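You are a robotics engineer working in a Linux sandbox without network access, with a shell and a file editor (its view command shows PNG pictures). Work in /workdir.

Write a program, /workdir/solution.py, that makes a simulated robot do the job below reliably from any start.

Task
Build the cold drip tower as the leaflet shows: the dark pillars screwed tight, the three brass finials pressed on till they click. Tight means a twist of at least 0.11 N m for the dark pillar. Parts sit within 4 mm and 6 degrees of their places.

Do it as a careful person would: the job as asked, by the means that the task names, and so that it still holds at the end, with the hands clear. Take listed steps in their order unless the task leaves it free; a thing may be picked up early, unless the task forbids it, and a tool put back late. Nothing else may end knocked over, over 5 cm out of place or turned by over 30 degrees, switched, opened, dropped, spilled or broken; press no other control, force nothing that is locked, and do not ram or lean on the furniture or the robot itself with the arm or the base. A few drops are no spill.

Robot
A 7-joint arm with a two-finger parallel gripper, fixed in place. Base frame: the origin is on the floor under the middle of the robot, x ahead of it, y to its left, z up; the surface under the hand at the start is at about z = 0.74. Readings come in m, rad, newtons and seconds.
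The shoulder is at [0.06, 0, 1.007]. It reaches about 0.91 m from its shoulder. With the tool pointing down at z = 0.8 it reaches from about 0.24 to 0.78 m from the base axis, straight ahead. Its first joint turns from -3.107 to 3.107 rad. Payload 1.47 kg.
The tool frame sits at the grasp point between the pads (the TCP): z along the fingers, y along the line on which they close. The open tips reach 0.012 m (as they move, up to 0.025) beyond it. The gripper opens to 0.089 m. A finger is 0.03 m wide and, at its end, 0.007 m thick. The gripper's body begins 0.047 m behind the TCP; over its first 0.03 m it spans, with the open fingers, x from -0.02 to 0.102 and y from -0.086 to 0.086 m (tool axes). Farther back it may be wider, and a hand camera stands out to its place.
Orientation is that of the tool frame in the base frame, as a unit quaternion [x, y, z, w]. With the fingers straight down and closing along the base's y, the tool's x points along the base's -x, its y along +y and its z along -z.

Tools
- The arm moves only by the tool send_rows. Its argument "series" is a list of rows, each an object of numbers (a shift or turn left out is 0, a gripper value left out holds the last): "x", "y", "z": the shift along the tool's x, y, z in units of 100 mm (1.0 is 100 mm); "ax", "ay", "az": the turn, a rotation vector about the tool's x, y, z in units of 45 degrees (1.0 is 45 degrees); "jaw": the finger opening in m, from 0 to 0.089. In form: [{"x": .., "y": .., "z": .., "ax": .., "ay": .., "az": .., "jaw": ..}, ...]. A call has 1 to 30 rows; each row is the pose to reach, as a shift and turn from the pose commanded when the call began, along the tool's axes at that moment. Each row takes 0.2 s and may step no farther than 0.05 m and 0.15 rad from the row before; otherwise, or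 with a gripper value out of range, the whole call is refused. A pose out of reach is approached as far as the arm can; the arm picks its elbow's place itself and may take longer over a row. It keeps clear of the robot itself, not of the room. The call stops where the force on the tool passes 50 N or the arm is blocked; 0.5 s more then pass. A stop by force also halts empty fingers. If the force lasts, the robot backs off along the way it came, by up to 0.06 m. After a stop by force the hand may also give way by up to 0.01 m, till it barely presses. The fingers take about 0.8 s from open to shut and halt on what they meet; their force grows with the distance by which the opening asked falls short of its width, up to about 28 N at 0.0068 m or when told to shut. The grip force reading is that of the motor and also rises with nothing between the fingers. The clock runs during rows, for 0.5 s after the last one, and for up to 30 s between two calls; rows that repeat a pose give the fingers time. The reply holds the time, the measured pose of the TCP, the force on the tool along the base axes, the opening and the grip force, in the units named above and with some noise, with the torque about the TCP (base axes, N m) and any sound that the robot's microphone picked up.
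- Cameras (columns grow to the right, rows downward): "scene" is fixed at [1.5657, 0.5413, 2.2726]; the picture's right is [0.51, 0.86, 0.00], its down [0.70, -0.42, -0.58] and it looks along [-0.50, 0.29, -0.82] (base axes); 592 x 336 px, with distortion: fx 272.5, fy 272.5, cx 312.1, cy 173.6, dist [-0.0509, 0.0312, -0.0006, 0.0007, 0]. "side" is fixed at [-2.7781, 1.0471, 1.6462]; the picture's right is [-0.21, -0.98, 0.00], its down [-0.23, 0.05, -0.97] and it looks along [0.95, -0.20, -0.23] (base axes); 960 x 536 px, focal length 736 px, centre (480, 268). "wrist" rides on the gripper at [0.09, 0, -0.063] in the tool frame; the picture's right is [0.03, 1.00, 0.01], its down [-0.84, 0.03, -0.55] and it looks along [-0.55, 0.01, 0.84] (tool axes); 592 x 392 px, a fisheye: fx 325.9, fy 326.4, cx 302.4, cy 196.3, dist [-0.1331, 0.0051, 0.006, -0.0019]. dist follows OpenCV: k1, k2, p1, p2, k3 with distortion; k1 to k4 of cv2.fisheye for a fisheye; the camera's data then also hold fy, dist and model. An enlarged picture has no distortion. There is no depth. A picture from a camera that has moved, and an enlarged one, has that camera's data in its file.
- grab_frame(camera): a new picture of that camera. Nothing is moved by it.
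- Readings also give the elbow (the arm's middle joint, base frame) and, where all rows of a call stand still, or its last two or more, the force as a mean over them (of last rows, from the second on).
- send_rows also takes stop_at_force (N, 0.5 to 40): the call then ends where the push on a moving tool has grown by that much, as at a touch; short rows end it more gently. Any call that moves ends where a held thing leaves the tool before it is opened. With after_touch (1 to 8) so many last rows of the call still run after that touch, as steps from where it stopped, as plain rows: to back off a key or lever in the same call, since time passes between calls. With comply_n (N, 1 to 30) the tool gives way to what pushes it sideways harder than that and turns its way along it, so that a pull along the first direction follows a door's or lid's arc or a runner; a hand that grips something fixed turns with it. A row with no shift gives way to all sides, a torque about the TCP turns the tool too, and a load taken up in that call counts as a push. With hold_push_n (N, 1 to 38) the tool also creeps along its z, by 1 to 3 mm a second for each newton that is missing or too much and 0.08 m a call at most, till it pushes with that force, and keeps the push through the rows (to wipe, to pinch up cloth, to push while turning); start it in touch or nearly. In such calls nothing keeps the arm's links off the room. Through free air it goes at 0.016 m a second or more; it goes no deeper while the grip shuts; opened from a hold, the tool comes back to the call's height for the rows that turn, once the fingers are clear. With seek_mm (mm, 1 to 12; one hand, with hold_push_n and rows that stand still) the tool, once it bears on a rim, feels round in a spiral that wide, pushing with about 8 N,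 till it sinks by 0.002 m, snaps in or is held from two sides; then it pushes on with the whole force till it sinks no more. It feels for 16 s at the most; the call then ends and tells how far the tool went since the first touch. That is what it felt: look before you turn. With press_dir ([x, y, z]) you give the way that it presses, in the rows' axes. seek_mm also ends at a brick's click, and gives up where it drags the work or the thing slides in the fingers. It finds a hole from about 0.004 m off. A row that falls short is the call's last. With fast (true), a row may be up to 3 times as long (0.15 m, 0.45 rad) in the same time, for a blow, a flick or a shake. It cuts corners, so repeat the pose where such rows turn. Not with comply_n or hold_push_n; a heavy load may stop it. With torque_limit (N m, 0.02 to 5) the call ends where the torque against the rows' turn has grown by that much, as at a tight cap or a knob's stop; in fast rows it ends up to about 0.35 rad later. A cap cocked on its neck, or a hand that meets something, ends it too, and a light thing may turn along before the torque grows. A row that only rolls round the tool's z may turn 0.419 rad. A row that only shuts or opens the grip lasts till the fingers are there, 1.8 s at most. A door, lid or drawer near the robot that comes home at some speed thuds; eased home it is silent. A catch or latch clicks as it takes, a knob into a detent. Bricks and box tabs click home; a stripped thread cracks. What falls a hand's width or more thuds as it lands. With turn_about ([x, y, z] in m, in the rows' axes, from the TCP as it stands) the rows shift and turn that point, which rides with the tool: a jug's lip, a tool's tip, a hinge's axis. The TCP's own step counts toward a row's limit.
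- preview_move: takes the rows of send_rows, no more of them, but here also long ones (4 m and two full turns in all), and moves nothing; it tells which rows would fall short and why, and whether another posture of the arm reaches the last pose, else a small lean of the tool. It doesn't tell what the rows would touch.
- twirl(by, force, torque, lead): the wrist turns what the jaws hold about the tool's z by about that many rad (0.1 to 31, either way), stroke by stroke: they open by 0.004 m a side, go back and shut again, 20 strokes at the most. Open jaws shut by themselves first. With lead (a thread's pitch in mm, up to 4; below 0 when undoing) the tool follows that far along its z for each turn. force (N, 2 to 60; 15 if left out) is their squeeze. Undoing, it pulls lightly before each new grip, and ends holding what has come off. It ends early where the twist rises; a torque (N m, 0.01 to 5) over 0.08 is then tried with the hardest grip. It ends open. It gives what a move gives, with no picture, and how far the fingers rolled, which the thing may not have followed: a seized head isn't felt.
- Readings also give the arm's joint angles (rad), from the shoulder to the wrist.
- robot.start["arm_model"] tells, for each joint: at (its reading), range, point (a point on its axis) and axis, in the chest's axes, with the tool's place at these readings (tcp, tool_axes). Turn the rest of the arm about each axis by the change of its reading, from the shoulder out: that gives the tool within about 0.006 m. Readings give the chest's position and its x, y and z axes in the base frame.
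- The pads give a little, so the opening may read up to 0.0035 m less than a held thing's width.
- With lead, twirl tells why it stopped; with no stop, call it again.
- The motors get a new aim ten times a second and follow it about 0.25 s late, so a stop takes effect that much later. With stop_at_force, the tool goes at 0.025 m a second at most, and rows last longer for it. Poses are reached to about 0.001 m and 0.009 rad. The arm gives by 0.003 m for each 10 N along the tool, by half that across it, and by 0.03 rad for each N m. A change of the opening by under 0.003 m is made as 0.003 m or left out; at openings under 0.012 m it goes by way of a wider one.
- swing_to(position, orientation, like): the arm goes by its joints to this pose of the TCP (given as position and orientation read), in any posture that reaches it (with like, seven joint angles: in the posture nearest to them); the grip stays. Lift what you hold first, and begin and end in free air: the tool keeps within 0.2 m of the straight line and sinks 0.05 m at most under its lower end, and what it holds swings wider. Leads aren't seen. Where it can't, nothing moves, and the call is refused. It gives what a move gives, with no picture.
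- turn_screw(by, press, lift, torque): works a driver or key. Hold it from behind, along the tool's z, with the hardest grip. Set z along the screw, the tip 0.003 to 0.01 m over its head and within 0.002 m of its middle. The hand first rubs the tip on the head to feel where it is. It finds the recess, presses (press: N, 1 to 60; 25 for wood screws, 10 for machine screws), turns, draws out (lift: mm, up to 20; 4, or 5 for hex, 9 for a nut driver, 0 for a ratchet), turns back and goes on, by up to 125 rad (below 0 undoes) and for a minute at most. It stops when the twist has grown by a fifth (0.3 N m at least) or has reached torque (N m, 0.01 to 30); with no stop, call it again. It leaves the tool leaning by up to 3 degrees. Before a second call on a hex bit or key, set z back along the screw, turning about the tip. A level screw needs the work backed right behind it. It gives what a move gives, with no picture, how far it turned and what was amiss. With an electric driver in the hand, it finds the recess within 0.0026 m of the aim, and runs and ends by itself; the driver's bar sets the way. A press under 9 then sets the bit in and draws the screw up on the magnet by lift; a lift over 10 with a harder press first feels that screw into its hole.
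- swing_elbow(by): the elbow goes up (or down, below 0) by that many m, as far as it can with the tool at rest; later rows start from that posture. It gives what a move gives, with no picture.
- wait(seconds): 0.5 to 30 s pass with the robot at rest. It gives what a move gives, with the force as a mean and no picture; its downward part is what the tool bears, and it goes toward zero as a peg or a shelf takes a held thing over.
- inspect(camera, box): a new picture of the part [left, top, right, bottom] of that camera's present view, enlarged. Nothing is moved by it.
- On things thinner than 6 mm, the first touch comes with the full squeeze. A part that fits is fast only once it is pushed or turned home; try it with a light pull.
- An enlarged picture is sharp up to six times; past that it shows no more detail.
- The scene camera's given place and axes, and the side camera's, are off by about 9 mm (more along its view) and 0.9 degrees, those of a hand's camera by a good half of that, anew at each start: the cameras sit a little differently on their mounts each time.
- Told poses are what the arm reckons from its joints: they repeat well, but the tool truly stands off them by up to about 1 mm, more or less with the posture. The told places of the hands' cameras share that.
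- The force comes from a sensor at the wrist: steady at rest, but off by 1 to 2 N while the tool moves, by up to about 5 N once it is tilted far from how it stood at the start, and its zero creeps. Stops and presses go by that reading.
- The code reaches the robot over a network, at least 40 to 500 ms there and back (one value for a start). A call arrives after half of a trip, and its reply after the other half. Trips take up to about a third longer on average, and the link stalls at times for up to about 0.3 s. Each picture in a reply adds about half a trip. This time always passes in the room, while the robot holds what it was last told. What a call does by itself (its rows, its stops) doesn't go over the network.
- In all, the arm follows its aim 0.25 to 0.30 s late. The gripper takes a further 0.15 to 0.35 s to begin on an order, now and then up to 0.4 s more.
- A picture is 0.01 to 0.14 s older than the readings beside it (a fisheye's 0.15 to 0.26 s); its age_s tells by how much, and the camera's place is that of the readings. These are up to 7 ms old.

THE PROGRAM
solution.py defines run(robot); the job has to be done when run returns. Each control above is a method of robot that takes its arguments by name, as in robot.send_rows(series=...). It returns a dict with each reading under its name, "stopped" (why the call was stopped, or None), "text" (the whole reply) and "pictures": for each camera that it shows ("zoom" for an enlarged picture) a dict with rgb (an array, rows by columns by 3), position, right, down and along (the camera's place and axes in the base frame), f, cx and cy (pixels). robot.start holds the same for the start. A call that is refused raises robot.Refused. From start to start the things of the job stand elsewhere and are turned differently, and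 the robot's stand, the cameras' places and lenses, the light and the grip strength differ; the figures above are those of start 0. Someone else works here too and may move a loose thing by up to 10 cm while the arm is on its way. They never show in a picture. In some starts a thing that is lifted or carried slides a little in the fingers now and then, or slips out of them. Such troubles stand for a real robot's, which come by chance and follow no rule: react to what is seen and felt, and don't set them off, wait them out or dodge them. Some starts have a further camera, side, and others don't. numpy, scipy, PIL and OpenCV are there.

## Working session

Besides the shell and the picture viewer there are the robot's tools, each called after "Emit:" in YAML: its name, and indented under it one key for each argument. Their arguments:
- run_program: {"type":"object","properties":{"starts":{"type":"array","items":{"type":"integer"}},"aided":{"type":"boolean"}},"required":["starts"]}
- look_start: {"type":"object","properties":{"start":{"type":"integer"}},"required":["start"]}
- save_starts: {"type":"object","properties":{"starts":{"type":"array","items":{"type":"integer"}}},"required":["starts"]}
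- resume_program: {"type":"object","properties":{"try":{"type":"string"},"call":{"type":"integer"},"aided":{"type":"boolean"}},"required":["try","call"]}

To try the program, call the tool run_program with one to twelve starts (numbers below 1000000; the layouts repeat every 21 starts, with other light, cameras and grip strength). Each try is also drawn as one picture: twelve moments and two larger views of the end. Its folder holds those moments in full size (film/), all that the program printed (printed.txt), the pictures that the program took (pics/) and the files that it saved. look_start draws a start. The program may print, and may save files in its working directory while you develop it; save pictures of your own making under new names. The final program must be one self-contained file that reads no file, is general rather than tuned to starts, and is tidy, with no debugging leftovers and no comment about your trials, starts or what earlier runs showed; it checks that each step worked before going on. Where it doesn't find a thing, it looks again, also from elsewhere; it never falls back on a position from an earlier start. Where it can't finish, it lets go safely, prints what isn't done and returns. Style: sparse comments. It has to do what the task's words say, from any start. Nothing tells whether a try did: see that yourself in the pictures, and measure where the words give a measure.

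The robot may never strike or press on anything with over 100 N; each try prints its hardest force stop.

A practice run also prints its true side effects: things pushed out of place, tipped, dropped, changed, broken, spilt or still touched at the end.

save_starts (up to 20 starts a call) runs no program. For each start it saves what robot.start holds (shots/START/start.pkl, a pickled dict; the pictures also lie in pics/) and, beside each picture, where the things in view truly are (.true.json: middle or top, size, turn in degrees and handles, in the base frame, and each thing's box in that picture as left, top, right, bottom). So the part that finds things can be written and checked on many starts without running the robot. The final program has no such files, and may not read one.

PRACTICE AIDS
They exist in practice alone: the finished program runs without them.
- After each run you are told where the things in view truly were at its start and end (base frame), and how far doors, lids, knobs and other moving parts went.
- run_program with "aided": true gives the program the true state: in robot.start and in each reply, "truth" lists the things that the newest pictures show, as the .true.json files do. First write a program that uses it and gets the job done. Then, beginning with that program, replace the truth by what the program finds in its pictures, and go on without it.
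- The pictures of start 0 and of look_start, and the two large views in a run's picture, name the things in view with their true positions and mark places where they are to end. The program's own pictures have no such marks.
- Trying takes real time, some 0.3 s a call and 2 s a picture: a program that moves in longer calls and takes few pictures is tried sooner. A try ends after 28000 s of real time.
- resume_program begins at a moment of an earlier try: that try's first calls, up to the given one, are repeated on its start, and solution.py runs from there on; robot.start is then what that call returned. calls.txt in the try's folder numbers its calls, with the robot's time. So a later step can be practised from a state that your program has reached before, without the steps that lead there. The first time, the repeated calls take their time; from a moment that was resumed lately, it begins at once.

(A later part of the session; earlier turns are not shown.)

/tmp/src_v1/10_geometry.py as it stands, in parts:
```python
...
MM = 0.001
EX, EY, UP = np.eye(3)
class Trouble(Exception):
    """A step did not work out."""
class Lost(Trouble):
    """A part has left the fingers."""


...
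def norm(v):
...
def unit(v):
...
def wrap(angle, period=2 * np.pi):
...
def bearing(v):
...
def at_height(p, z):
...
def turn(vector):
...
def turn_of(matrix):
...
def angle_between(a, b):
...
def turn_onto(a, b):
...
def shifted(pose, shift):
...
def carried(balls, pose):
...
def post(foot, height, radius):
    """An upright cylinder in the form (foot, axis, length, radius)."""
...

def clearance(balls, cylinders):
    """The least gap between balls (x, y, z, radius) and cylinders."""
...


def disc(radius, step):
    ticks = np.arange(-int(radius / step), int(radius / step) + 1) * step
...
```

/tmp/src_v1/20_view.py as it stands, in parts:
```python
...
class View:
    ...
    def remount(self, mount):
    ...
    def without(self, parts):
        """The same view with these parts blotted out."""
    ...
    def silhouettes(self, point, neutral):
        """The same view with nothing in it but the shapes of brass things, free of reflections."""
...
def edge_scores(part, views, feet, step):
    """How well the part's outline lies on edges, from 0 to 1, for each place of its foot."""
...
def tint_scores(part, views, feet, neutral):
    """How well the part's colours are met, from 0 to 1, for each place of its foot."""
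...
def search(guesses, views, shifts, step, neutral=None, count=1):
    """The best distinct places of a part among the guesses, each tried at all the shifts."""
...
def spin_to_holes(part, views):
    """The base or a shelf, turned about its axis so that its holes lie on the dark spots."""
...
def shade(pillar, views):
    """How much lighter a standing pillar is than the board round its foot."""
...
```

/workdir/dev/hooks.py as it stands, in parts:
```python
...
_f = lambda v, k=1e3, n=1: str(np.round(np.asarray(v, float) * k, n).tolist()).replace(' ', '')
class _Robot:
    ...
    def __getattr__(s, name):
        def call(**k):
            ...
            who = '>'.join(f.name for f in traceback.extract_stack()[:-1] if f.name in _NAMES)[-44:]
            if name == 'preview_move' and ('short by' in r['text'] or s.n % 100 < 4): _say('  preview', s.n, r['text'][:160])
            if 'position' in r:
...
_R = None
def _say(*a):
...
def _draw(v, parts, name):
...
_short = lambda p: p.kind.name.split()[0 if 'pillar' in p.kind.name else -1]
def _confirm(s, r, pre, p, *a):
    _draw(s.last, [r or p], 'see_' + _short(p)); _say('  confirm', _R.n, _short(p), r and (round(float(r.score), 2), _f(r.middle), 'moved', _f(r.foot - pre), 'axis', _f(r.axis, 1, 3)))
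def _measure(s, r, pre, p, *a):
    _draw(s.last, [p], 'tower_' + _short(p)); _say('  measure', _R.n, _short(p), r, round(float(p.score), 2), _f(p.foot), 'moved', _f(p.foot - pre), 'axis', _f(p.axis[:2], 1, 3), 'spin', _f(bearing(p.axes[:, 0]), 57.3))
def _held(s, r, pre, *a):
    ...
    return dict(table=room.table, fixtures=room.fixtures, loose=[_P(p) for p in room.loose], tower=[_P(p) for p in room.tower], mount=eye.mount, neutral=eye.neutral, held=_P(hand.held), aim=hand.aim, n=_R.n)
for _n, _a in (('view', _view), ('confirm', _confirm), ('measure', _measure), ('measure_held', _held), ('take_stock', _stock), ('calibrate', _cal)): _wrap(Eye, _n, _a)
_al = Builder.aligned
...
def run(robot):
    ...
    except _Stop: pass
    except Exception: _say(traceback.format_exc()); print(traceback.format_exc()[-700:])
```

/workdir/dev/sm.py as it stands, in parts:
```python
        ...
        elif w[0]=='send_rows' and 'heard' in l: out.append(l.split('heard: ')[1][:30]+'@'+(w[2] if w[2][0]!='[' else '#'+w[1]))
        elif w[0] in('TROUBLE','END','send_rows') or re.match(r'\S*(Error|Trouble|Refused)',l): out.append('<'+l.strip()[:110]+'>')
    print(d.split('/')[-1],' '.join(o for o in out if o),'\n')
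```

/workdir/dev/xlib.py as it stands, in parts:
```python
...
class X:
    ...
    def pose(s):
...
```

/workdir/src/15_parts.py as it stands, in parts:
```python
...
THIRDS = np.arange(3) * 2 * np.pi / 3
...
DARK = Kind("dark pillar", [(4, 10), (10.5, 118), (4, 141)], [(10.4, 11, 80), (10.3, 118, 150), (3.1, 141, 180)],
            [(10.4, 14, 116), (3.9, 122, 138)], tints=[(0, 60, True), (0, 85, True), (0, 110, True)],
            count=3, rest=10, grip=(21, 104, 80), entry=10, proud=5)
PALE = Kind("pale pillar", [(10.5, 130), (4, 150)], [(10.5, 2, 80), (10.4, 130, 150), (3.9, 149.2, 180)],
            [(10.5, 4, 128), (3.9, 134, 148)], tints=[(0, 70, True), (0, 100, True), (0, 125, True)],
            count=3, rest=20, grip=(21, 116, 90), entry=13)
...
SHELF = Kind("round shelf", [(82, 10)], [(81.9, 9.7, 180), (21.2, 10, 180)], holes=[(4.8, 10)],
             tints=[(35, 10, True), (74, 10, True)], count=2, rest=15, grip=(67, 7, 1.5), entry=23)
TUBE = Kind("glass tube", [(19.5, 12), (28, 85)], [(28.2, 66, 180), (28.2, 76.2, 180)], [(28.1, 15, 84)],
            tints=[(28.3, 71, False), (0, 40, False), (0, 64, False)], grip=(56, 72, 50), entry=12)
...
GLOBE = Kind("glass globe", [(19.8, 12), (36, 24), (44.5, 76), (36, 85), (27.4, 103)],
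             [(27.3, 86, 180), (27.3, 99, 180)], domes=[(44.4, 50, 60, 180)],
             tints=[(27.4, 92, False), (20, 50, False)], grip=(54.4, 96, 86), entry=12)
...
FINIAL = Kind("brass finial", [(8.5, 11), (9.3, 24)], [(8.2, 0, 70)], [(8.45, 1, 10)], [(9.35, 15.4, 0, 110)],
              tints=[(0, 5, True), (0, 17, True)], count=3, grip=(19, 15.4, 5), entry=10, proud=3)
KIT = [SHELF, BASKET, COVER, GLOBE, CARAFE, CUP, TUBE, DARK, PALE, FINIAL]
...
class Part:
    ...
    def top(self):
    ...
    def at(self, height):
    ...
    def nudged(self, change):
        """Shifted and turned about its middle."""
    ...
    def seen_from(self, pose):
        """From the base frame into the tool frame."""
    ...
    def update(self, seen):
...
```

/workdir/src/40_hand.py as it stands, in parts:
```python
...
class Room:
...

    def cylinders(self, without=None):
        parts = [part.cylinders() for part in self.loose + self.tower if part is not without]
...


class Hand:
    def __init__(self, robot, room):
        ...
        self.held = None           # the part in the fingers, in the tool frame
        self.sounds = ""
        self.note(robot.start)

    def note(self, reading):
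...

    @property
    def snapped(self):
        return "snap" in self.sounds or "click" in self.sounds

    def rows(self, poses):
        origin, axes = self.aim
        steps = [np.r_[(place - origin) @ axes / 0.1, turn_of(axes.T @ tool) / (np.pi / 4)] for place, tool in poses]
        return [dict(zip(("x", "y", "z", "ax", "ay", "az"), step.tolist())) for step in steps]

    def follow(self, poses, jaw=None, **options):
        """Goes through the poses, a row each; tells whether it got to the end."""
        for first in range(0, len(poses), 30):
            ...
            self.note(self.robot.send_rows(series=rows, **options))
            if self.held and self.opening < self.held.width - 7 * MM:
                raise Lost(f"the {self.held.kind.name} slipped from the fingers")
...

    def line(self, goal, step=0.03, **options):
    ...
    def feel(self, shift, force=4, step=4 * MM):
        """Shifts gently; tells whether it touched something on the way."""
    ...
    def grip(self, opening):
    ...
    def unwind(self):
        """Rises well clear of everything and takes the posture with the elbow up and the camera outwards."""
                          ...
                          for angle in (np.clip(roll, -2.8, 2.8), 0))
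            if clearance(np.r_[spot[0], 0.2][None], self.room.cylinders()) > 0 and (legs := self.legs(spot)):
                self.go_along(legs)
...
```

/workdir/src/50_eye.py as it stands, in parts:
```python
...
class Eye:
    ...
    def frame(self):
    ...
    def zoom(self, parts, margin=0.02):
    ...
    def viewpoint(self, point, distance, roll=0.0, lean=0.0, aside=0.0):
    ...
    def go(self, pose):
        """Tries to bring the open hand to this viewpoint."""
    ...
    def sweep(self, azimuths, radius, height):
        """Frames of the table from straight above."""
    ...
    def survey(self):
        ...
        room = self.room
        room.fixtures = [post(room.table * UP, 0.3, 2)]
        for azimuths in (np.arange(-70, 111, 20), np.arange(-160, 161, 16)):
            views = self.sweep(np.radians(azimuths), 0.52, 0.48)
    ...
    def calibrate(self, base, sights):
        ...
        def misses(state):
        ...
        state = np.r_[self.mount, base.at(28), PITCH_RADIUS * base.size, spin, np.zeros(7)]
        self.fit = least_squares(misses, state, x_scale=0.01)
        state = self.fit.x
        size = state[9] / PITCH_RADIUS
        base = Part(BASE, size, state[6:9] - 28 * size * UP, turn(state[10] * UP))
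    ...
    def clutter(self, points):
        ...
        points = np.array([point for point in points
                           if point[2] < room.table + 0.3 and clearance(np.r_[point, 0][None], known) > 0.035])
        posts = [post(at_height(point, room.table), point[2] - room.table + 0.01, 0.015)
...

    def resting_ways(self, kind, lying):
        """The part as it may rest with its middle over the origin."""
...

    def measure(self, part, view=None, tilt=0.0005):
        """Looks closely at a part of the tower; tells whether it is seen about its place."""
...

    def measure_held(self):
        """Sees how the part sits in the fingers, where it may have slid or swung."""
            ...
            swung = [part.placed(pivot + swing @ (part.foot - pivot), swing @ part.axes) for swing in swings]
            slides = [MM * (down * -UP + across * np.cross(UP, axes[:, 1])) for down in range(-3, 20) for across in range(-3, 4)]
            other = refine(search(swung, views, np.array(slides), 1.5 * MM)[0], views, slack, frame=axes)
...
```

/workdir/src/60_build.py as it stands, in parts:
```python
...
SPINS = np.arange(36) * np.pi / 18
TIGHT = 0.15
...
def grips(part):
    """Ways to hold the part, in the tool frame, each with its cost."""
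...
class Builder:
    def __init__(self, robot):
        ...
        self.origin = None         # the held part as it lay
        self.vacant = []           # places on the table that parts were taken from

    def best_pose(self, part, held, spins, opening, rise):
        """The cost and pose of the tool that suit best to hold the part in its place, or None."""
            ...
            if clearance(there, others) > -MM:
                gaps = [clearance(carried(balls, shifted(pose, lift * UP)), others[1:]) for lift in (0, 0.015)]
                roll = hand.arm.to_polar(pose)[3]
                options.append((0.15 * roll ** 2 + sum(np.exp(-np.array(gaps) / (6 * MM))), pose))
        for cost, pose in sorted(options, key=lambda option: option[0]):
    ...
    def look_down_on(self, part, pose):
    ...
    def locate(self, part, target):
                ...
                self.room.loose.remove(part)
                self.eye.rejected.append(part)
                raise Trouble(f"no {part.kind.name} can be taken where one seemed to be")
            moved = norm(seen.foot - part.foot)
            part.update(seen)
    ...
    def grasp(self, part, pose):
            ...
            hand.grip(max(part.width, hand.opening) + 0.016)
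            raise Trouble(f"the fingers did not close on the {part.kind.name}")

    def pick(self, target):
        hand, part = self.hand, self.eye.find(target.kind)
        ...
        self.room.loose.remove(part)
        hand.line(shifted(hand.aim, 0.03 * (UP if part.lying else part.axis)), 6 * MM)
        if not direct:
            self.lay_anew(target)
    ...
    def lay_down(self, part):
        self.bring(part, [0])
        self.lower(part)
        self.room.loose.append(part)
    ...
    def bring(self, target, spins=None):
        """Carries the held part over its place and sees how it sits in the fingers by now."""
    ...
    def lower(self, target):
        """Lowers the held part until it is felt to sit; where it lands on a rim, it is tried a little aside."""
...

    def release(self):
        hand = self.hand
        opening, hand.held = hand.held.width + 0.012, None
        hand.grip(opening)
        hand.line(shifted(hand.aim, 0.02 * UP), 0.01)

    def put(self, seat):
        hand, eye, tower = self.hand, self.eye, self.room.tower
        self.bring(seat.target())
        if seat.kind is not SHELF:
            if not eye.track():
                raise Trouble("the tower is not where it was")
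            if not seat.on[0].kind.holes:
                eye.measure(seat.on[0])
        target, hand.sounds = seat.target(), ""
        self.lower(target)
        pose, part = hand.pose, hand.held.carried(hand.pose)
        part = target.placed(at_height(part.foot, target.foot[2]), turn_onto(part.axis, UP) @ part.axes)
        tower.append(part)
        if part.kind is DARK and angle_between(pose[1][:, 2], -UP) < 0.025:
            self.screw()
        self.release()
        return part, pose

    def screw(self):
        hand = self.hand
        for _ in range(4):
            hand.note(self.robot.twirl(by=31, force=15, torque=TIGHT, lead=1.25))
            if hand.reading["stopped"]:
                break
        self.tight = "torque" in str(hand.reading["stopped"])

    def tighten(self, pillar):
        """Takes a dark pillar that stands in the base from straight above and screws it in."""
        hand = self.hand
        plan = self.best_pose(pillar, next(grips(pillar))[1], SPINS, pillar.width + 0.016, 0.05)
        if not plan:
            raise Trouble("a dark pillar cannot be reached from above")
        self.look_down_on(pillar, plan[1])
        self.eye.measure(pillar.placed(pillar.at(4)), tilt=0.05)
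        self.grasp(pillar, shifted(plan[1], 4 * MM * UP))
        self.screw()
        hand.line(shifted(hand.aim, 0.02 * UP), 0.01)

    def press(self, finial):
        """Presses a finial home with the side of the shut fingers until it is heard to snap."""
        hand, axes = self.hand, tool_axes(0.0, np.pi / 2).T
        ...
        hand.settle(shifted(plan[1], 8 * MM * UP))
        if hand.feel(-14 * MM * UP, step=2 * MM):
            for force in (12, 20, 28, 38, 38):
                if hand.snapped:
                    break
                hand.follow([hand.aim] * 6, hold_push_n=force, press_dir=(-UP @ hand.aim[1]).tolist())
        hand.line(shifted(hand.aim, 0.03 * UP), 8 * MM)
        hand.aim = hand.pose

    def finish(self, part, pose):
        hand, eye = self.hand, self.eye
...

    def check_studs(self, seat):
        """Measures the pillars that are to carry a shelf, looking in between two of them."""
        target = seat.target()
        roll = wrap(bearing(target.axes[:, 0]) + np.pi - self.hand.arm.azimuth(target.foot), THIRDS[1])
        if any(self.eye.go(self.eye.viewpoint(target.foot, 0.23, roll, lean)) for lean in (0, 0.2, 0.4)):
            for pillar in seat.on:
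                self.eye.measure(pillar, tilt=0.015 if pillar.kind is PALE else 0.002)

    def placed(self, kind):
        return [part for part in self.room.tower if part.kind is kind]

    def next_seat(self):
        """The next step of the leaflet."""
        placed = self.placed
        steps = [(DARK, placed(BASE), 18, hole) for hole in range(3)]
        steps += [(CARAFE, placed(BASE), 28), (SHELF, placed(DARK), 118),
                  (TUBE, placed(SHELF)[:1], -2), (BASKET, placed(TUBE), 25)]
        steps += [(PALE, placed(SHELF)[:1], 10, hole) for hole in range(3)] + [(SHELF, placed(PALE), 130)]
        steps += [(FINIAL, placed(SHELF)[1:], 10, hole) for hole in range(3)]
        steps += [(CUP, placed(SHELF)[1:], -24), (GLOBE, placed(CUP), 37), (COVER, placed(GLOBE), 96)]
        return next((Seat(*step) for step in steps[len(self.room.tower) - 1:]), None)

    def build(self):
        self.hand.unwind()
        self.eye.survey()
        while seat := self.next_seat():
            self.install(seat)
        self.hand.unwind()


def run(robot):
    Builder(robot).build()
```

```bash
cd /workdir && python3 - <<'EOF'
def edit(p, *pairs):
    s=open(p).read()
    for a,b in pairs:
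        if isinstance(a,tuple):
            i=s.index(a[0]); j=s.index(a[1],i) if a[1] else len(s); s=s[:i]+b+s[j:]
        else:
            assert s.count(a)==1,(s.count(a),a); s=s.replace(a,b)
    open(p,'w').write(s)
open('dev/ed.py','w').write('''def edit(p, *pairs):
    import glob
    p=glob.glob(f'/workdir/src/*{p}.py')[0] if '/' not in p else p
    s=open(p).read()
    for a,b in pairs:
        if isinstance(a,tuple):
            i=s.index(a[0]); j=s.index(a[1],i) if a[1] else len(s); s=s[:i]+b+s[j:]
        else:
            assert s.count(a)==1,(s.count(a),a); s=s.replace(a,b)
    open(p,'w').write(s)
''')
edit('src/10_geometry.py',
('''    """A part has left the fingers."""''','''    """A part has slipped from its place in the fingers."""'''),
(('def clearance(','def disc('),'''def gaps(balls, cylinders):
    """For each ball (x, y, z, radius), its gap to the nearest of the cylinders."""
    offset = balls[:, None, :3] - cylinders[:, :3]
    along = (offset * cylinders[:, 3:6]).sum(2)
    beside = np.sqrt(np.maximum((offset ** 2).sum(2) - along ** 2, 0)) - cylinders[:, 7]
    beyond = np.maximum(-along, along - cylinders[:, 6])
    distances = np.hypot(np.maximum(beside, 0), np.maximum(beyond, 0)) + np.minimum(np.maximum(beside, beyond), 0)
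    return distances.min(1) - balls[:, 3]


def clearance(balls, cylinders):
    return gaps(np.atleast_2d(balls), cylinders).min()


'''))
edit('src/40_hand.py',
('''    def cylinders(self, without=None):''','''    @property
    def plate(self):
        """The topmost of the base and the shelves in the tower."""
        return [part for part in self.tower if part.kind.holes][-1]

    def move_tower(self, plate):
        before = self.plate.foot, self.plate.axes
        for part in self.tower:
            part.update(part.seen_from(before).carried((plate.foot, plate.axes)))

    def cylinders(self, without=None):'''),
('''        self.sounds = ""
''','''        self.clamp = 0.0           # the opening at which they closed on it
        self.sounds = ""
'''),
(('        origin, axes = self.aim\n        steps','    def follow'),'''        (origin, axes), spin, rows = self.aim, np.zeros(3), []
        for place, tool in poses:
            short = turn_of(axes.T @ tool)
            spin = min((short, short - 2 * np.pi * unit(short + 1e-12)), key=lambda option: norm(option - spin))
            step = np.r_[(place - origin) @ axes / 0.1, spin / (np.pi / 4)]
            rows.append(dict(zip(("x", "y", "z", "ax", "ay", "az"), step.tolist())))
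        return rows

'''),
("self.opening < self.held.width - 7 * MM","self.opening < self.clamp - 5 * MM"),
("np.r_[spot[0], 0.2][None]","np.r_[spot[0], 0.2]"),
)
edit('src/50_eye.py',
("np.r_[point, 0][None]","np.r_[point, 0]"),
('''        room.fixtures = [post(room.table * UP, 0.3, 2)]
''','''        room.fixtures, room.loose = [post(room.table * UP, 0.3, 2)], []
'''),
('''        self.fit = least_squares(misses, state, x_scale=0.01)
        state = self.fit.x
''','''        state = least_squares(misses, state, x_scale=0.01).x
        if np.std(misses(state)) > 4:
            raise Trouble("the views of the base do not agree")
'''),
(('    def resting_ways(','    def measure(self'),'''    def resting_ways(self, kind, height, lying):
        """The part as it may rest this high over the table, with its middle over the origin."""
        size, table = self.room.tower[0].size, self.room.table
        if not lying:
            return [Part(kind, size, (table + height * size) * UP)]
        count, tilt = (16, 1.5) if kind is FINIAL else (48, np.pi / 2)
        middle = (table + (height + kind.radius - 0.4) * size) * UP
        turns = [turn(angle * UP) @ turn(tilt * EY) for angle in np.arange(count) * 2 * np.pi / count]
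        return [Part(kind, size, middle - kind.height / 2 * size * axes[:, 2], axes) for axes in turns]

    def places(self, middle, radius):
        places = at_height(middle, 0) + disc(radius, 3 * MM)
        reach = norm((places - self.arm.shoulder)[:, :2])
        aside = wrap(self.arm.azimuth(places) - self.arm.azimuth(self.room.tower[0].foot))
        return places[(reach > 0.2) & (reach < 0.92) & (np.abs(aside) < 1.45)]

    def take_stock(self, views):
        for view in views:
            view.remount(self.mount)
        places = self.places(self.room.tower[0].foot, 0.72)
        for kind in KIT:
            guesses = self.resting_ways(kind, kind.rest, kind is FINIAL)
            self.room.loose += self.candidates(guesses, views, places, kind.count + 4)[:kind.count]

    def seek(self, kind, views, places):
        """Looks for one more part of this kind, which may have fallen over; tells whether it is seen."""
        found = []
        for way in dict.fromkeys([(kind.rest, kind is FINIAL), (0, True), (0, False), (10, True), (20, True), (28, True)]):
            if not found or found[0].score < 0.58:
                found += self.candidates(self.resting_ways(kind, *way), views, places, 4)
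                found.sort(key=lambda part: -part.score)
        self.room.loose[:0] = found[:1]
        return bool(found)

    def seek_near(self, part):
        azimuth, radius = self.arm.azimuth(part.middle), norm((part.middle - self.arm.shoulder)[:2])
        views = self.sweep(azimuth + np.linspace(-0.2, 0.2, 5) / radius, np.clip(radius, 0.42, 0.66), 0.42)
        return self.seek(part.kind, views, self.places(part.middle, 0.18))

    def find(self, kind):
        """A loose part of this kind; the whole table is searched anew when none is known."""
        room, base = self.room, self.room.tower[0]
        azimuths = self.arm.azimuth(base.foot) + np.radians(np.arange(-64, 81, 16))
        searches = (self.seek(kind, self.sweep(azimuths, radius, height), self.places(base.foot, 0.8))
                    for radius, height in ((0.55, 0.48), (0.42, 0.58), (0.66, 0.42)))
        if not any(part.kind is kind for part in room.loose) and not any(searches):
            raise Trouble(f"no {kind.name} is to be seen")
        return next(part for part in room.loose if part.kind is kind)

    def candidates(self, guesses, views, places, count):
        """The likeliest parts at these places that are none of the known ones, the best first."""
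        kind, found = guesses[0].kind, []
        places = places[self.unoccupied(guesses[0], places)]
        if kind is FINIAL:
            views = [view.silhouettes(at_height(view.origin, self.room.table), self.neutral) for view in views]
        views = [view.without(self.room.tower[1:]) for view in views]
        for part in search(guesses, views, places, 4 * MM, self.neutral, count):
            nearest = sorted(views, key=lambda view: norm(view.origin - part.middle))[:4]
            part = refine(part, nearest, self.slack(part), 3 * MM)
            tint = tint_scores(part, views, part.foot[None], self.neutral)[0]
            part.score = edge_scores(part, views, part.foot[None], 2 * MM)[0] * min(1, tint / 0.7)
            if kind in (DARK, PALE) and not part.lying and (shade(part, nearest) < -0.3) != (kind is DARK):
                part.score *= 0.7
            part.score *= 0.6 ** sum(other.kind is kind and norm(other.middle - part.middle) < 0.015 for other in self.rejected)
            found.append(part)
        return sorted((part for part in found if part.score > 0.3), key=lambda part: -part.score)

    def unoccupied(self, part, shifts, itself=None):
        """For each shift, whether the part would be clear of the known parts there."""
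        free = np.ones(len(shifts), bool)
        for other in self.room.loose + self.room.tower:
            if other is not itself:
                near = np.flatnonzero(norm(part.middle + shifts - other.middle) < 0.2)
                balls = np.c_[part.middle + shifts[near], np.full(len(near), 0.65 * part.radius)]
                free[near] &= gaps(balls, other.cylinders()) > 0
        return free

    @staticmethod
    def slack(part):
        """How far a loose part may be off its resting way."""
        if part.kind is SHELF or part.lying and part.kind is not FINIAL:
            return [5 * MM, 5 * MM, 5 * MM, 0.1, 0.1, 0.03 + 0.1 * part.lying]
        return [4 * MM, 4 * MM, 0.1 * MM, 0.002, 0.002, 0.2 * part.lying]

    def confirm(self, part):
        """Looks closely at a loose part below the hand; gives it as it is seen, or None."""
        views = [self.zoom([part], 0.025)]
        guesses = [part]
        if part.kind is FINIAL:
            views = [views[0].silhouettes(part.middle, np.percentile(views[0].warmth, 30))]
        if part.lying:
            guesses = [part.nudged(np.r_[0, 0, 0, angle * UP]) for angle in np.arange(24) * np.pi / 12]
        fits = []
        for guess in [part] + search(guesses, views, disc(0.022, MM), 1.5 * MM):
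            if part.kind is SHELF:
                guess = spin_to_holes(refine(guess, views, self.slack(part), 6 * MM), views)
            fits.append(refine(guess, views, self.slack(part)))
        seen = max(fits, key=lambda fit: fit.score)
        sure = seen.score > (0.8 if part.kind is FINIAL else 0.6)
        return seen if sure and self.unoccupied(seen, np.zeros((1, 3)), part)[0] else None

'''),
(('    def measure(self','    def measure_held('),'''    def measure(self, part, tilt=0.0005):
        """Looks closely at a part of the tower; gives it as it is seen about its place, or None."""
        tower, held = self.room.tower, self.hand.held
        covers = [other for other in tower if other.foot[2] > part.foot[2] + 5 * MM and other.top[2] > part.top[2]]
        views = [self.zoom([part], 0.01).without(covers + ([held.carried(self.hand.pose)] if held else []))]
        slack = [3 * MM, 3 * MM, 0.05 * MM, tilt, tilt, 0.05 * bool(part.kind.holes)]
        guesses = [part] + search([part], views, disc(0.012, MM), 1.5 * MM)
        fits = [refine(guess, views, slack) for guess in guesses]
        seen = fits[1] if fits[1].score > fits[0].score + 0.1 else fits[0]
        return seen if seen.score > 0.5 else None

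    def track(self):
        """Sets the whole tower right by its topmost plate."""
        seen = self.measure(self.room.plate)
        if not seen:
            raise Trouble("the tower is not where it was")
        self.room.move_tower(seen)

    def check_tower(self):
        """Looks down at the tower, which may have been shifted or turned."""
        plate = self.room.plate
        if not any(self.go(self.viewpoint(plate.top, distance, 0, lean)) for distance in (0.3, 0.36) for lean in (0, 0.3, 0.6)):
            raise Trouble("the tower cannot be looked at")
        views = [self.frame()]
        seen = search([plate], views, disc(0.14, 2 * MM), 3 * MM)[0]
        seen = refine(seen, views, [3 * MM, 3 * MM, 0, 0, 0, 0], 3 * MM)
        pillars = [part for part in self.room.tower if part.kind in (DARK, PALE)]
        if pillars:
            angles = np.radians(np.arange(-180, 180))
            turns = turn(angles[:, None] * UP)
            fits = [edge_scores(part, views, seen.foot + turns @ (part.foot - plate.foot), 2 * MM) for part in pillars]
            seen.axes = turns[np.argmax(np.mean(fits, 0) - 0.03 * np.abs(angles))] @ plate.axes
        if seen.score > 0.45:
            self.room.move_tower(seen if pillars else spin_to_holes(seen, views))
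        self.track()

'''),
("for down in range(-3, 20) for across in range(-3, 4)]","for down in range(-4, 42) for across in range(-8, 9)]"),
)
edit('src/60_build.py',
("gaps = [clearance","room = [clearance"),
("0.15 * roll ** 2 + sum(np.exp(-np.array(gaps)","0.15 * (roll - self.favoured) ** 2 + sum(np.exp(-np.array(room)"),
('''        self.vacant = [] ''','''        self.missing = None        # a part that is no longer where it was
        self.favoured = 0.0        # the roll of the hand that is liked best
        self.vacant = [] '''),
('''                self.eye.rejected.append(part)
''','''                self.eye.rejected.append(part)
                self.missing = part
'''),
('''            raise Trouble(f"the fingers did not close on the {part.kind.name}")
''','''            raise Trouble(f"the fingers did not close on the {part.kind.name}")
        hand.clamp = hand.opening
'''),
('''        hand.line(shifted(hand.aim, 0.03 * (UP if part.lying else part.axis)), 6 * MM)
''','''        if hand.feel(0.03 * (UP if part.lying else part.axis), 8, 5 * MM):
            hand.line(pose)
            self.release()
            self.eye.rejected.append(part)
            raise Trouble(f"what looked like the {part.kind.name} does not come up")
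'''),
('''        self.bring(part, [0])
''','''        if norm(self.hand.held.carried(self.hand.pose).foot - part.foot) > 0.02:
            self.bring(part, [0])
'''),
(('    def put(self','    def press(self'),'''    def put(self, seat):
        """Sets the held part into its seat and adds it to the tower; the fingers stay round it."""
        hand, eye, support = self.hand, self.eye, seat.on[0]
        self.bring(seat.target())
        if seat.kind is not SHELF:
            eye.track()
            if support.kind in (TUBE, GLOBE) and (seen := eye.measure(support)) and norm(seen.foot - support.foot) < 3 * MM:
                support.update(seen)
        target, hand.sounds = seat.target(), ""
        self.lower(target)
        part = hand.held.carried(hand.pose)
        self.room.tower.append(target.placed(at_height(part.foot, target.foot[2]), turn_onto(part.axis, UP) @ part.axes))
        hand.held = None

    def secure(self, part):
        """Fastens the newest part of the tower as its kind needs, lets go, and checks it."""
        hand, eye = self.hand, self.eye
        if part.kind is DARK:
            self.screw(part)
        self.release()
        if part.kind is FINIAL:
            if self.press(part):
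                return
        else:
            self.look_down_on(part, hand.aim)
            for roll in (None, 1.2, -1.2):
                if roll is None or any(eye.go(eye.viewpoint(part.top, 0.22, roll, lean)) for lean in (0, 0.3, 0.6)):
                    seen = eye.measure(part)
                    if seen and norm(seen.foot - part.foot) < 3.5 * MM:
                        return part.update(seen)
        raise RuntimeError(f"the {part.kind.name} is not seen in its place")

    def screw(self, pillar):
        """Screws a dark pillar in, held from straight above."""
        hand, rolled = self.hand, 0.0
        if abs(hand.opening - pillar.width) > 4 * MM or angle_between(hand.pose[1][:, 2], -UP) > 0.025:
            self.release()
            plan = self.best_pose(pillar, next(grips(pillar))[1], SPINS, pillar.width + 0.016, 0.05)
            if not plan:
                raise Trouble("a dark pillar cannot be reached from above")
            self.grasp(pillar.placed(pillar.at(4)), shifted(plan[1], 4 * pillar.size * UP))
        for _ in range(3):
            hand.note(self.robot.twirl(by=22, force=15, torque=TIGHT, lead=1.25))
            rolled += hand.reading["fingers rolled"]
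            if "torque" in str(hand.reading["stopped"]):
                return
        raise Trouble("a dark pillar does not come tight")

'''),
('''        if hand.feel(-14 * MM * UP, step=2 * MM):
            for force in (12, 20, 28, 38, 38):
                if hand.snapped:
                    break
                hand.follow([hand.aim] * 6, hold_push_n=force, press_dir=(-UP @ hand.aim[1]).tolist())
        hand.line(shifted(hand.aim, 0.03 * UP), 8 * MM)
        hand.aim = hand.pose
''','''        touched = hand.feel(-14 * MM * UP, step=2 * MM)
        for force in (12, 20, 28, 38, 38):
            if touched and not hand.snapped:
                hand.follow([hand.aim] * 6, hold_push_n=force, press_dir=(-UP @ hand.aim[1]).tolist())
        hand.line(shifted(hand.aim, 0.04 * UP), 8 * MM)
        hand.aim = hand.pose
        if touched and not hand.snapped:
            raise Trouble("a finial does not click")
        return touched
'''),
(('    def release(self','    def put(self'),'''    def release(self):
        hand = self.hand
        hand.held = None
        hand.grip(max(hand.opening, hand.clamp + 0.012))
        hand.line(shifted(hand.aim, 0.02 * UP), 0.01)

'''),
(('    def finish(self','    def placed(self'),'''    def check_studs(self, seat):
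        """Measures the pillars that are to carry a shelf, looking in between two of them."""
        eye, target = self.eye, seat.target()
        roll = wrap(bearing(target.axes[:, 0]) + np.pi - self.hand.arm.azimuth(target.foot), THIRDS[1])
        if any(eye.go(eye.viewpoint(target.foot, 0.23, roll, lean)) for lean in (0, 0.2, 0.4)):
            for pillar in seat.on:
                seen = eye.measure(pillar, tilt=0.015 if pillar.kind is PALE else 0.002)
                if seen and seen.score > 0.7:
                    pillar.update(seen)

    def recover(self):
        """After a trouble: empties the hand, then looks for what is missing, or else at the tower."""
        hand, eye = self.hand, self.eye
        if hand.held:
            hand.clamp = 0
            hand.grip(0)
            hand.clamp = hand.opening
            if hand.opening > 4 * MM:
                eye.measure_held()
                self.lay_down(self.origin)
            else:
                self.missing = hand.held.carried(hand.pose)
        self.release()
        if self.missing:
            part, self.missing = self.missing, None
            eye.seek_near(part)
        else:
            eye.check_tower()

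    def install(self, seat):
        hand, tower, step = self.hand, self.room.tower, len(self.room.tower)
        for attempt, self.favoured in enumerate((0, 0, 0, 0.8, -0.8, 0, 1.6, -1.6)):
            try:
                if attempt:
                    self.recover()
                if len(tower) == step:
                    if hand.twisted:
                        hand.unwind()
                    if seat.kind is SHELF:
                        self.check_studs(seat)
                    self.pick(seat.target())
                    self.put(seat)
                return self.secure(tower[-1])
            except (Trouble, self.robot.Refused) as trouble:
                reason = trouble
        raise Trouble(reason)

'''),
)
edit('/workdir/dev/hooks.py',
('''    _draw(s.last, [p], 'tower_' + _short(p)); _say('  measure', _R.n, _short(p), r,''','''    r, p = bool(r), r or p.placed(p.foot, score=_last[0])
    _draw(s.last, [p], 'tower_' + _short(p)); _say('  measure', _R.n, _short(p), r,'''),
("def _confirm(","""_last = [0]; _refine = refine
def refine(*a, **k):
    r = _refine(*a, **k); _last[0] = r.score; return r
def _seek(s, r, pre, *a):
    p = s.room.loose[0] if r else None; _say('  seek', _R.n, p and (_short(p), round(float(p.score), 2), _f(p.middle, 1e3, 0), _f(p.axis, 1, 2)))
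def _confirm("""),
("('take_stock', _stock),","('take_stock', _stock), ('seek', _seek),"),
(" or s.n % 100 < 4",""),
("print(traceback.format_exc()[-700:])","print(traceback.format_exc().splitlines()[-1])"),
)
edit('/workdir/dev/sm.py',("w[0] in('TROUBLE',","w[0] in('seek','TROUBLE',"))
EOF
dev/mk.sh 20
```

```text
(no output)
```

Emit:
run_program:
  starts: [18,15,9,2]
  aided: true

```text
start 18: the program ran to its end; ended at 664 s after 293 calls; force stops 0; side effects: drip short is still touched; picture: runs/021_start18/film.png
truly, at the start (base frame, m): tower base middle [0.496, -0.208, 0.753], turned -99.0 degrees; glass carafe middle [0.566, 0.158, 0.78], turned -82.0 degrees; round shelf middle [0.387, 0.01, 0.756], turned 160.0 degrees; round shelf middle [0.592, -0.011, 0.754], turned -40.0 degrees; glass tube middle [0.311, -0.232, 0.776], turned -138.0 degrees; coffee basket middle [0.294, -0.323, 0.769], turned 161.0 degrees; pale pillar middle [0.523, -0.451, 0.826], turned -148.0 degrees; pale pillar middle [0.528, -0.535, 0.826], turned 87.0 degrees; pale pillar middle [0.555, -0.552, 0.826], turned 15.0 degrees; brass drip cup middle [0.566, -0.652, 0.782], turned -69.0 degrees; glass globe middle [0.306, -0.582, 0.785], turned -174.0 degrees; globe cover middle [0.367, 0.179, 0.752], turned 124.0 degrees; dark pillar middle [0.466, -0.493, 0.812], turned 172.0 degrees; dark pillar middle [0.489, -0.544, 0.812], turned -111.0 degrees; dark pillar middle [0.511, -0.595, 0.812], turned -61.0 degrees; brass finial middle [0.426, 0.128, 0.745], turned -17.0 degrees
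truly, at the end (base frame, m): tower base middle [0.495, -0.208, 0.753], turned -99.0 degrees; glass carafe middle [0.566, 0.158, 0.78], turned -82.0 degrees; round shelf middle [0.387, 0.01, 0.756], turned 160.0 degrees; round shelf middle [0.592, -0.011, 0.754], turned -40.0 degrees; glass tube middle [0.311, -0.232, 0.776], turned -138.0 degrees; coffee basket middle [0.294, -0.323, 0.769], turned 161.0 degrees; pale pillar middle [0.523, -0.451, 0.826], turned -148.0 degrees; pale pillar middle [0.528, -0.535, 0.826], turned 87.0 degrees; pale pillar middle [0.555, -0.552, 0.826], turned 15.0 degrees; brass drip cup middle [0.566, -0.652, 0.782], turned -69.0 degrees; glass globe middle [0.306, -0.582, 0.785], turned -174.0 degrees; globe cover middle [0.367, 0.179, 0.752], turned 124.0 degrees; dark pillar middle [0.473, -0.151, 0.819], turned 89.0 degrees; dark pillar middle [0.556, -0.212, 0.857], turned 94.0 degrees; dark pillar middle [0.456, -0.255, 0.819], turned 162.0 degrees; shelf rest middle [0.639, 0.016, 0.744], turned -101.0 degrees
<run_path>.Trouble: the place of the dark pillar is out of reach

start 15: the program ran to its end; ended at 1344 s after 729 calls; force stops 0; side effects: none; picture: runs/021_start15/film.png
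truly, at the start (base frame, m): tower base middle [0.423, 0.02, 0.763], turned -89.0 degrees; glass carafe middle [0.265, -0.04, 0.794], turned -40.0 degrees; round shelf middle [0.328, 0.217, 0.763], turned -61.0 degrees; round shelf middle [0.512, 0.272, 0.763], turned -38.0 degrees; glass tube middle [0.339, -0.233, 0.79], turned 39.0 degrees; coffee basket middle [0.356, -0.33, 0.782], turned -150.0 degrees; pale pillar middle [0.666, -0.128, 0.847], turned 100.0 degrees; pale pillar middle [0.654, -0.194, 0.847], turned -168.0 degrees; pale pillar middle [0.641, -0.247, 0.847], turned -137.0 degrees; brass drip cup middle [0.58, -0.341, 0.797], turned -106.0 degrees; glass globe middle [0.268, 0.398, 0.799], turned -79.0 degrees; globe cover middle [0.41, 0.431, 0.762], turned 151.0 degrees; dark pillar middle [0.611, -0.126, 0.831], turned -110.0 degrees; dark pillar middle [0.592, -0.188, 0.831], turned -36.0 degrees; dark pillar middle [0.574, -0.25, 0.831], turned -58.0 degrees; brass finial middle [0.566, 0.491, 0.754], turned -43.0 degrees
truly, at the end (base frame, m): tower base middle [0.423, 0.02, 0.763], turned -89.0 degrees; glass carafe middle [0.423, 0.02, 0.824], turned -10.0 degrees; round shelf middle [0.424, 0.021, 1.047], turned -89.0 degrees; round shelf middle [0.423, 0.02, 0.896], turned -90.0 degrees; glass tube middle [0.424, 0.02, 0.934], turned 78.0 degrees; coffee basket middle [0.424, 0.02, 0.953], turned -101.0 degrees; pale pillar middle [0.494, 0.021, 0.983], turned 151.0 degrees; pale pillar middle [0.388, -0.042, 0.982], turned -158.0 degrees; pale pillar middle [0.387, 0.081, 0.983], turned -50.0 degrees; brass drip cup middle [0.58, -0.341, 0.797], turned -106.0 degrees; glass globe middle [0.268, 0.398, 0.799], turned -79.0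 degrees; globe cover middle [0.41, 0.431, 0.762], turned 151.0 degrees; dark pillar middle [0.494, 0.021, 0.839], turned -66.0 degrees; dark pillar middle [0.388, -0.042, 0.839], turned 20.0 degrees; dark pillar middle [0.386, 0.081, 0.839], turned 53.0 degrees; brass finial middle [0.383, 0.082, 1.069], turned 149.0 degrees
<run_path>.Trouble: no brass finial can be taken where one seemed to be

start 9: the program ran to its end; ended at 859 s after 430 calls; force stops 0; side effects: none; picture: runs/021_start9/film.png
truly, at the start (base frame, m): tower base middle [0.564, -0.13, 0.749], turned -166.0 degrees; glass carafe middle [0.276, 0.372, 0.775], turned 47.0 degrees; round shelf middle [0.349, 0.17, 0.751], turned 9.0 degrees; round shelf middle [0.56, 0.19, 0.746], turned -46.0 degrees; glass tube middle [0.356, -0.168, 0.772], turned -10.0 degrees; coffee basket middle [0.418, -0.434, 0.765], turned 13.0 degrees; pale pillar middle [0.659, -0.256, 0.821], turned -174.0 degrees; pale pillar middle [0.657, -0.311, 0.821], turned -153.0 degrees; pale pillar middle [0.642, -0.377, 0.821], turned -168.0 degrees; brass drip cup middle [0.623, -0.444, 0.778], turned -68.0 degrees; glass globe middle [0.425, -0.251, 0.78], turned 45.0 degrees; globe cover middle [0.463, 0.428, 0.748], turned -108.0 degrees; dark pillar middle [0.62, -0.256, 0.807], turned 172.0 degrees; dark pillar middle [0.612, -0.311, 0.807], turned -175.0 degrees; dark pillar middle [0.605, -0.366, 0.807], turned 177.0 degrees; brass finial middle [0.286, 0.251, 0.741], turned 69.0 degrees
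truly, at the end (base frame, m): tower base middle [0.565, -0.13, 0.749], turned -167.0 degrees; glass carafe middle [0.565, -0.131, 0.801], turned -33.0 degrees; round shelf middle [0.565, -0.131, 0.864], turned -47.0 degrees; round shelf middle [0.56, 0.19, 0.746], turned -46.0 degrees; glass tube middle [0.566, -0.13, 0.897], turned -10.0 degrees; coffee basket middle [0.566, -0.131, 0.913], turned 53.0 degrees; pale pillar middle [0.506, -0.113, 0.938], turned -124.0 degrees; pale pillar middle [0.579, -0.19, 0.938], turned -153.0 degrees; pale pillar middle [0.609, -0.088, 0.938], turned -128.0 degrees; brass drip cup middle [0.623, -0.444, 0.778], turned -68.0 degrees; glass globe middle [0.425, -0.251, 0.78], turned 45.0 degrees; globe cover middle [0.463, 0.428, 0.748], turned -108.0 degrees; dark pillar middle [0.609, -0.088, 0.815], turned -9.0 degrees; dark pillar middle [0.506, -0.112, 0.815], turned 39.0 degrees; dark pillar middle [0.579, -0.19, 0.815], turned 23.0 degrees; brass finial middle [0.286, 0.251, 0.741], turned 69.0 degrees
RuntimeError: the pale pillar is not seen in its place

start 2: the program ran to its end; ended at 1406 s after 539 calls; force stops 0; side effects: none; picture: runs/021_start2/film.png
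truly, at the start (base frame, m): tower base middle [0.448, 0.057, 0.762], turned -82.0 degrees; glass carafe middle [0.455, -0.345, 0.791], turned -8.0 degrees; round shelf middle [0.354, 0.228, 0.762], turned 101.0 degrees; round shelf middle [0.564, 0.258, 0.759], turned -55.0 degrees; glass tube middle [0.461, -0.149, 0.787], turned -90.0 degrees; coffee basket middle [0.507, -0.213, 0.78], turned -122.0 degrees; pale pillar middle [0.667, -0.132, 0.842], turned 77.0 degrees; pale pillar middle [0.642, -0.176, 0.842], turned 5.0 degrees; pale pillar middle [0.684, -0.216, 0.842], turned 149.0 degrees; brass drip cup middle [0.67, -0.323, 0.794], turned -50.0 degrees; glass globe middle [0.283, 0.466, 0.797], turned -90.0 degrees; globe cover middle [0.402, 0.563, 0.761], turned 73.0 degrees; dark pillar middle [0.594, -0.131, 0.826], turned 24.0 degrees; dark pillar middle [0.607, -0.191, 0.826], turned -35.0 degrees; dark pillar middle [0.621, -0.25, 0.826], turned 94.0 degrees; brass finial middle [0.51, 0.487, 0.754], turned -35.0 degrees
truly, at the end (base frame, m): tower base middle [0.447, 0.057, 0.762], turned -82.0 degrees; glass carafe middle [0.533, -0.273, 0.781], turned -46.0 degrees; round shelf middle [0.354, 0.228, 0.762], turned 101.0 degrees; round shelf middle [0.564, 0.258, 0.759], turned -55.0 degrees; glass tube middle [0.461, -0.149, 0.787], turned -90.0 degrees; coffee basket middle [0.507, -0.213, 0.78], turned -122.0 degrees; pale pillar middle [0.667, -0.132, 0.842], turned 77.0 degrees; pale pillar middle [0.642, -0.176, 0.842], turned 5.0 degrees; pale pillar middle [0.684, -0.216, 0.842], turned 149.0 degrees; brass drip cup middle [0.67, -0.323, 0.794], turned -50.0 degrees; glass globe middle [0.283, 0.466, 0.797], turned -90.0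 degrees; globe cover middle [0.402, 0.563, 0.761], turned 73.0 degrees; dark pillar middle [0.514, 0.066, 0.835], turned 102.0 degrees; dark pillar middle [0.406, 0.11, 0.835], turned 24.0 degrees; dark pillar middle [0.422, -0.005, 0.835], turned -168.0 degrees; brass finial middle [0.51, 0.487, 0.754], turned -35.0 degrees
<run_path>.Trouble: no glass carafe can be taken where one seemed to be
```

```bash
cd /workdir; python3 dev/sm.py 021
```

```text
021_start15 U s1.0742 stock s1.0746 |1dar 4.0 tw17.5! |2dar 4.0 tw17.8! |3dar 3.8 tw17.9! |4car 0.3 |5she <send_rows 196  [-0.8,0.0,-0.1] stopped in row 8: the held thing left the tool; the commanded pose is now the m> <TROUBLE 196 the round shelf slipped from the fingers> <seek 214 ('shelf', 0.82, '[531.0,261.0,761.0]', '[0.08,-0.12,0.99]')> -0.7 |6tub 0.2 |7bas -0.2 |8pal -0.1 |9pal 0.4 |10pal 0.7 |11she -0.1 |12fin thud stopped in row 18: the he@#398 <TROUBLE 398 the brass finial slipped from the fingers> <seek 416 ('finial', 0.67, '[618.0,221.0,754.0]', '[0.47,0.88,0.07]')> <TROUBLE 416 no brass finial can be taken where one seemed to be> <seek 433 ('finial', 0.49, '[702.0,239.0,784.0]', '[-0.05,-1.0,0.07]')> <TROUBLE 433 no brass finial can be taken where one seemed to be> <seek 450 ('finial', 0.48, '[618.0,222.0,754.0]', '[0.64,0.77,0.07]')> <TROUBLE 450 no brass finial can be taken where one seemed to be> <seek 467 ('finial', 0.36, '[705.0,238.0,765.0]', '[-0.37,0.93,0.07]')> <TROUBLE 467 no brass finial can be taken where one seemed to be> <seek 484 ('finial', 0.32, '[622.0,218.0,775.0]', '[0.45,0.89,0.07]')> cNone <TROUBLE 487 no brass finial can be taken where one seemed to be> <seek 505 None> 1.6 snap@20 |13fin 2.7 snap@28 |14fin <seek 601 ('finial', 0.58, '[219.0,681.0,754.0]', '[-0.68,0.73,0.07]')> <send_rows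 604  [0.0,0.4,-0.5] out of reach, approached as far as the arm can: row 5 (row 5: joint 1 at its end> <TROUBLE 604 the hand was held up: stopped in row 6: the arm was blocked (forearm on something outside); the co> U cNone <TROUBLE 616 no brass finial can be taken where one seemed to be> <seek 634 ('finial', 0.88, '[208.0,742.0,757.0]', '[-0.0,0.0,1.0]')> cNone <TROUBLE 637 no brass finial can be taken where one seemed to be> <seek 655 ('finial', 0.6, '[304.0,797.0,765.0]', '[0.92,0.39,0.07]')> <TROUBLE 655 no brass finial can be taken where one seemed to be> <seek 672 ('finial', 0.53, '[209.0,742.0,757.0]', '[-0.0,0.0,1.0]')> cNone <TROUBLE 675 no brass finial can be taken where one seemed to be> <seek 692 ('finial', 0.51, '[217.0,682.0,757.0]', '[0.0,0.0,1.0]')> cNone <TROUBLE 695 no brass finial can be taken where one seemed to be> <seek 712 ('finial', 0.39, '[300.0,789.0,784.0]', '[0.93,0.36,0.07]')> <TROUBLE 712 no brass finial can be taken where one seemed to be> <seek 729 ('finial', 0.4, '[416.0,773.0,775.0]', '[0.69,0.72,0.07]')> <TROUBLE 729 no brass finial can be taken where one seemed to be> <TROUBLE 729 no brass finial can be taken where one seemed to be> <<run_path>.Trouble: no brass finial can be taken where one seemed to be> 

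021_start18 U s0.9285 stock s0.9273 |1dar 4.8 tw18.3 tw2.3! |2dar thud stopped in row 15: the he@#125 <TROUBLE 125 the dark pillar slipped from the fingers> <seek 143 ('dark', 0.5, '[472.0,-309.0,755.0]', '[0.3,0.95,0.12]')> <TROUBLE 143 no dark pillar can be taken where one seemed to be> <seek 160 ('dark', 0.35, '[466.0,-332.0,751.0]', '[-0.31,-0.94,-0.13]')> h179:0.66/0.7 m180bas:F0.27/0.0 <TROUBLE 180 the tower is not where it was> h182:0.68/0.6 h186:0.63/0.3 5.8 4.1 tw19.2 tw2.3! |3dar h248:0.58/0.5 m249bas:F0.43/0.0 <TROUBLE 249 the tower is not where it was> h251:0.69/18.3 h254:0.6/0.3 1.1 h280:0.77/28.7 m281bas:F0.34/0.0 <TROUBLE 281 the tower is not where it was> <TROUBLE 283 the place of the dark pillar is out of reach> <TROUBLE 285 the place of the dark pillar is out of reach> <TROUBLE 287 the place of the dark pillar is out of reach> <TROUBLE 289 the place of the dark pillar is out of reach> <TROUBLE 291 the place of the dark pillar is out of reach> <TROUBLE 293 the place of the dark pillar is out of reach> <TROUBLE 293 the place of the dark pillar is out of reach> <<run_path>.Trouble: the place of the dark pillar is out of reach> 

021_start2 U s1.0201 stock s1.0196 |1dar 4.4 tw17.6! |2dar 4.6 tw17.4! |3dar 4.5 tw17.4! |4car <send_rows 176  [1.5,-0.6,0.3] stopped in row 4: the held thing left the tool; the commanded pose is now the me> <TROUBLE 176 the glass carafe slipped from the fingers> <seek 194 ('carafe', 0.36, '[534.0,-273.0,780.0]', '[0.72,0.69,0.0]')> <TROUBLE 194 no glass carafe can be taken where one seemed to be> <seek 211 None> <seek 241 ('carafe', 0.46, '[920.0,-217.0,791.0]', '[-0.0,-0.0,1.0]')> <TROUBLE 241 no glass carafe can be taken where one seemed to be> <seek 259 None> <seek 289 ('carafe', 0.35, '[966.0,152.0,808.0]', '[-0.24,0.97,0.06]')>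 <TROUBLE 289 no glass carafe can be taken where one seemed to be> <seek 307 None> <seek 337 ('carafe', 0.31, '[915.0,-208.0,808.0]', '[0.6,0.8,-0.01]')> <TROUBLE 337 no glass carafe can be taken where one seemed to be> <seek 354 None> <seek 384 ('carafe', 0.32, '[927.0,-227.0,781.0]', '[0.55,-0.84,0.05]')> <TROUBLE 384 no glass carafe can be taken where one seemed to be> <seek 402 None> <seek 432 None> <seek 462 ('carafe', 0.39, '[565.0,-714.0,809.0]', '[0.97,0.24,-0.01]')> <TROUBLE 462 no glass carafe can be taken where one seemed to be> <seek 479 None> <seek 509 None> <seek 539 ('carafe', 0.4, '[569.0,-729.0,791.0]', '[0.96,0.27,0.02]')> <TROUBLE 539 no glass carafe can be taken where one seemed to be> <TROUBLE 539 no glass carafe can be taken where one seemed to be> <<run_path>.Trouble: no glass carafe can be taken where one seemed to be> 

021_start9 U s0.9272 stock s0.9282 |1dar 2.3 tw15.0! |2dar 2.4 tw15.2! |3dar 11.5 4.9 tw15.2! |4car 0.2 |5she -0.3 |6tub 0.2 |7bas -0.2 |8pal 0.4 |9pal 0.2 |10pal h335:0.94/11.7 15.0 15.8 15.6 15.5 16.6 16.4 16.1 16.1 4.0 3.8 3.5 3.3 15.1 3.2 3.2 3.0 2.8 2.2 2.5 2.2 0.5 m424pal:T0.94/12.6 m427pal:F0.44/0.0 m430pal:T0.57/12.4 <RuntimeError: the pale pillar is not seen in its place> 
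```

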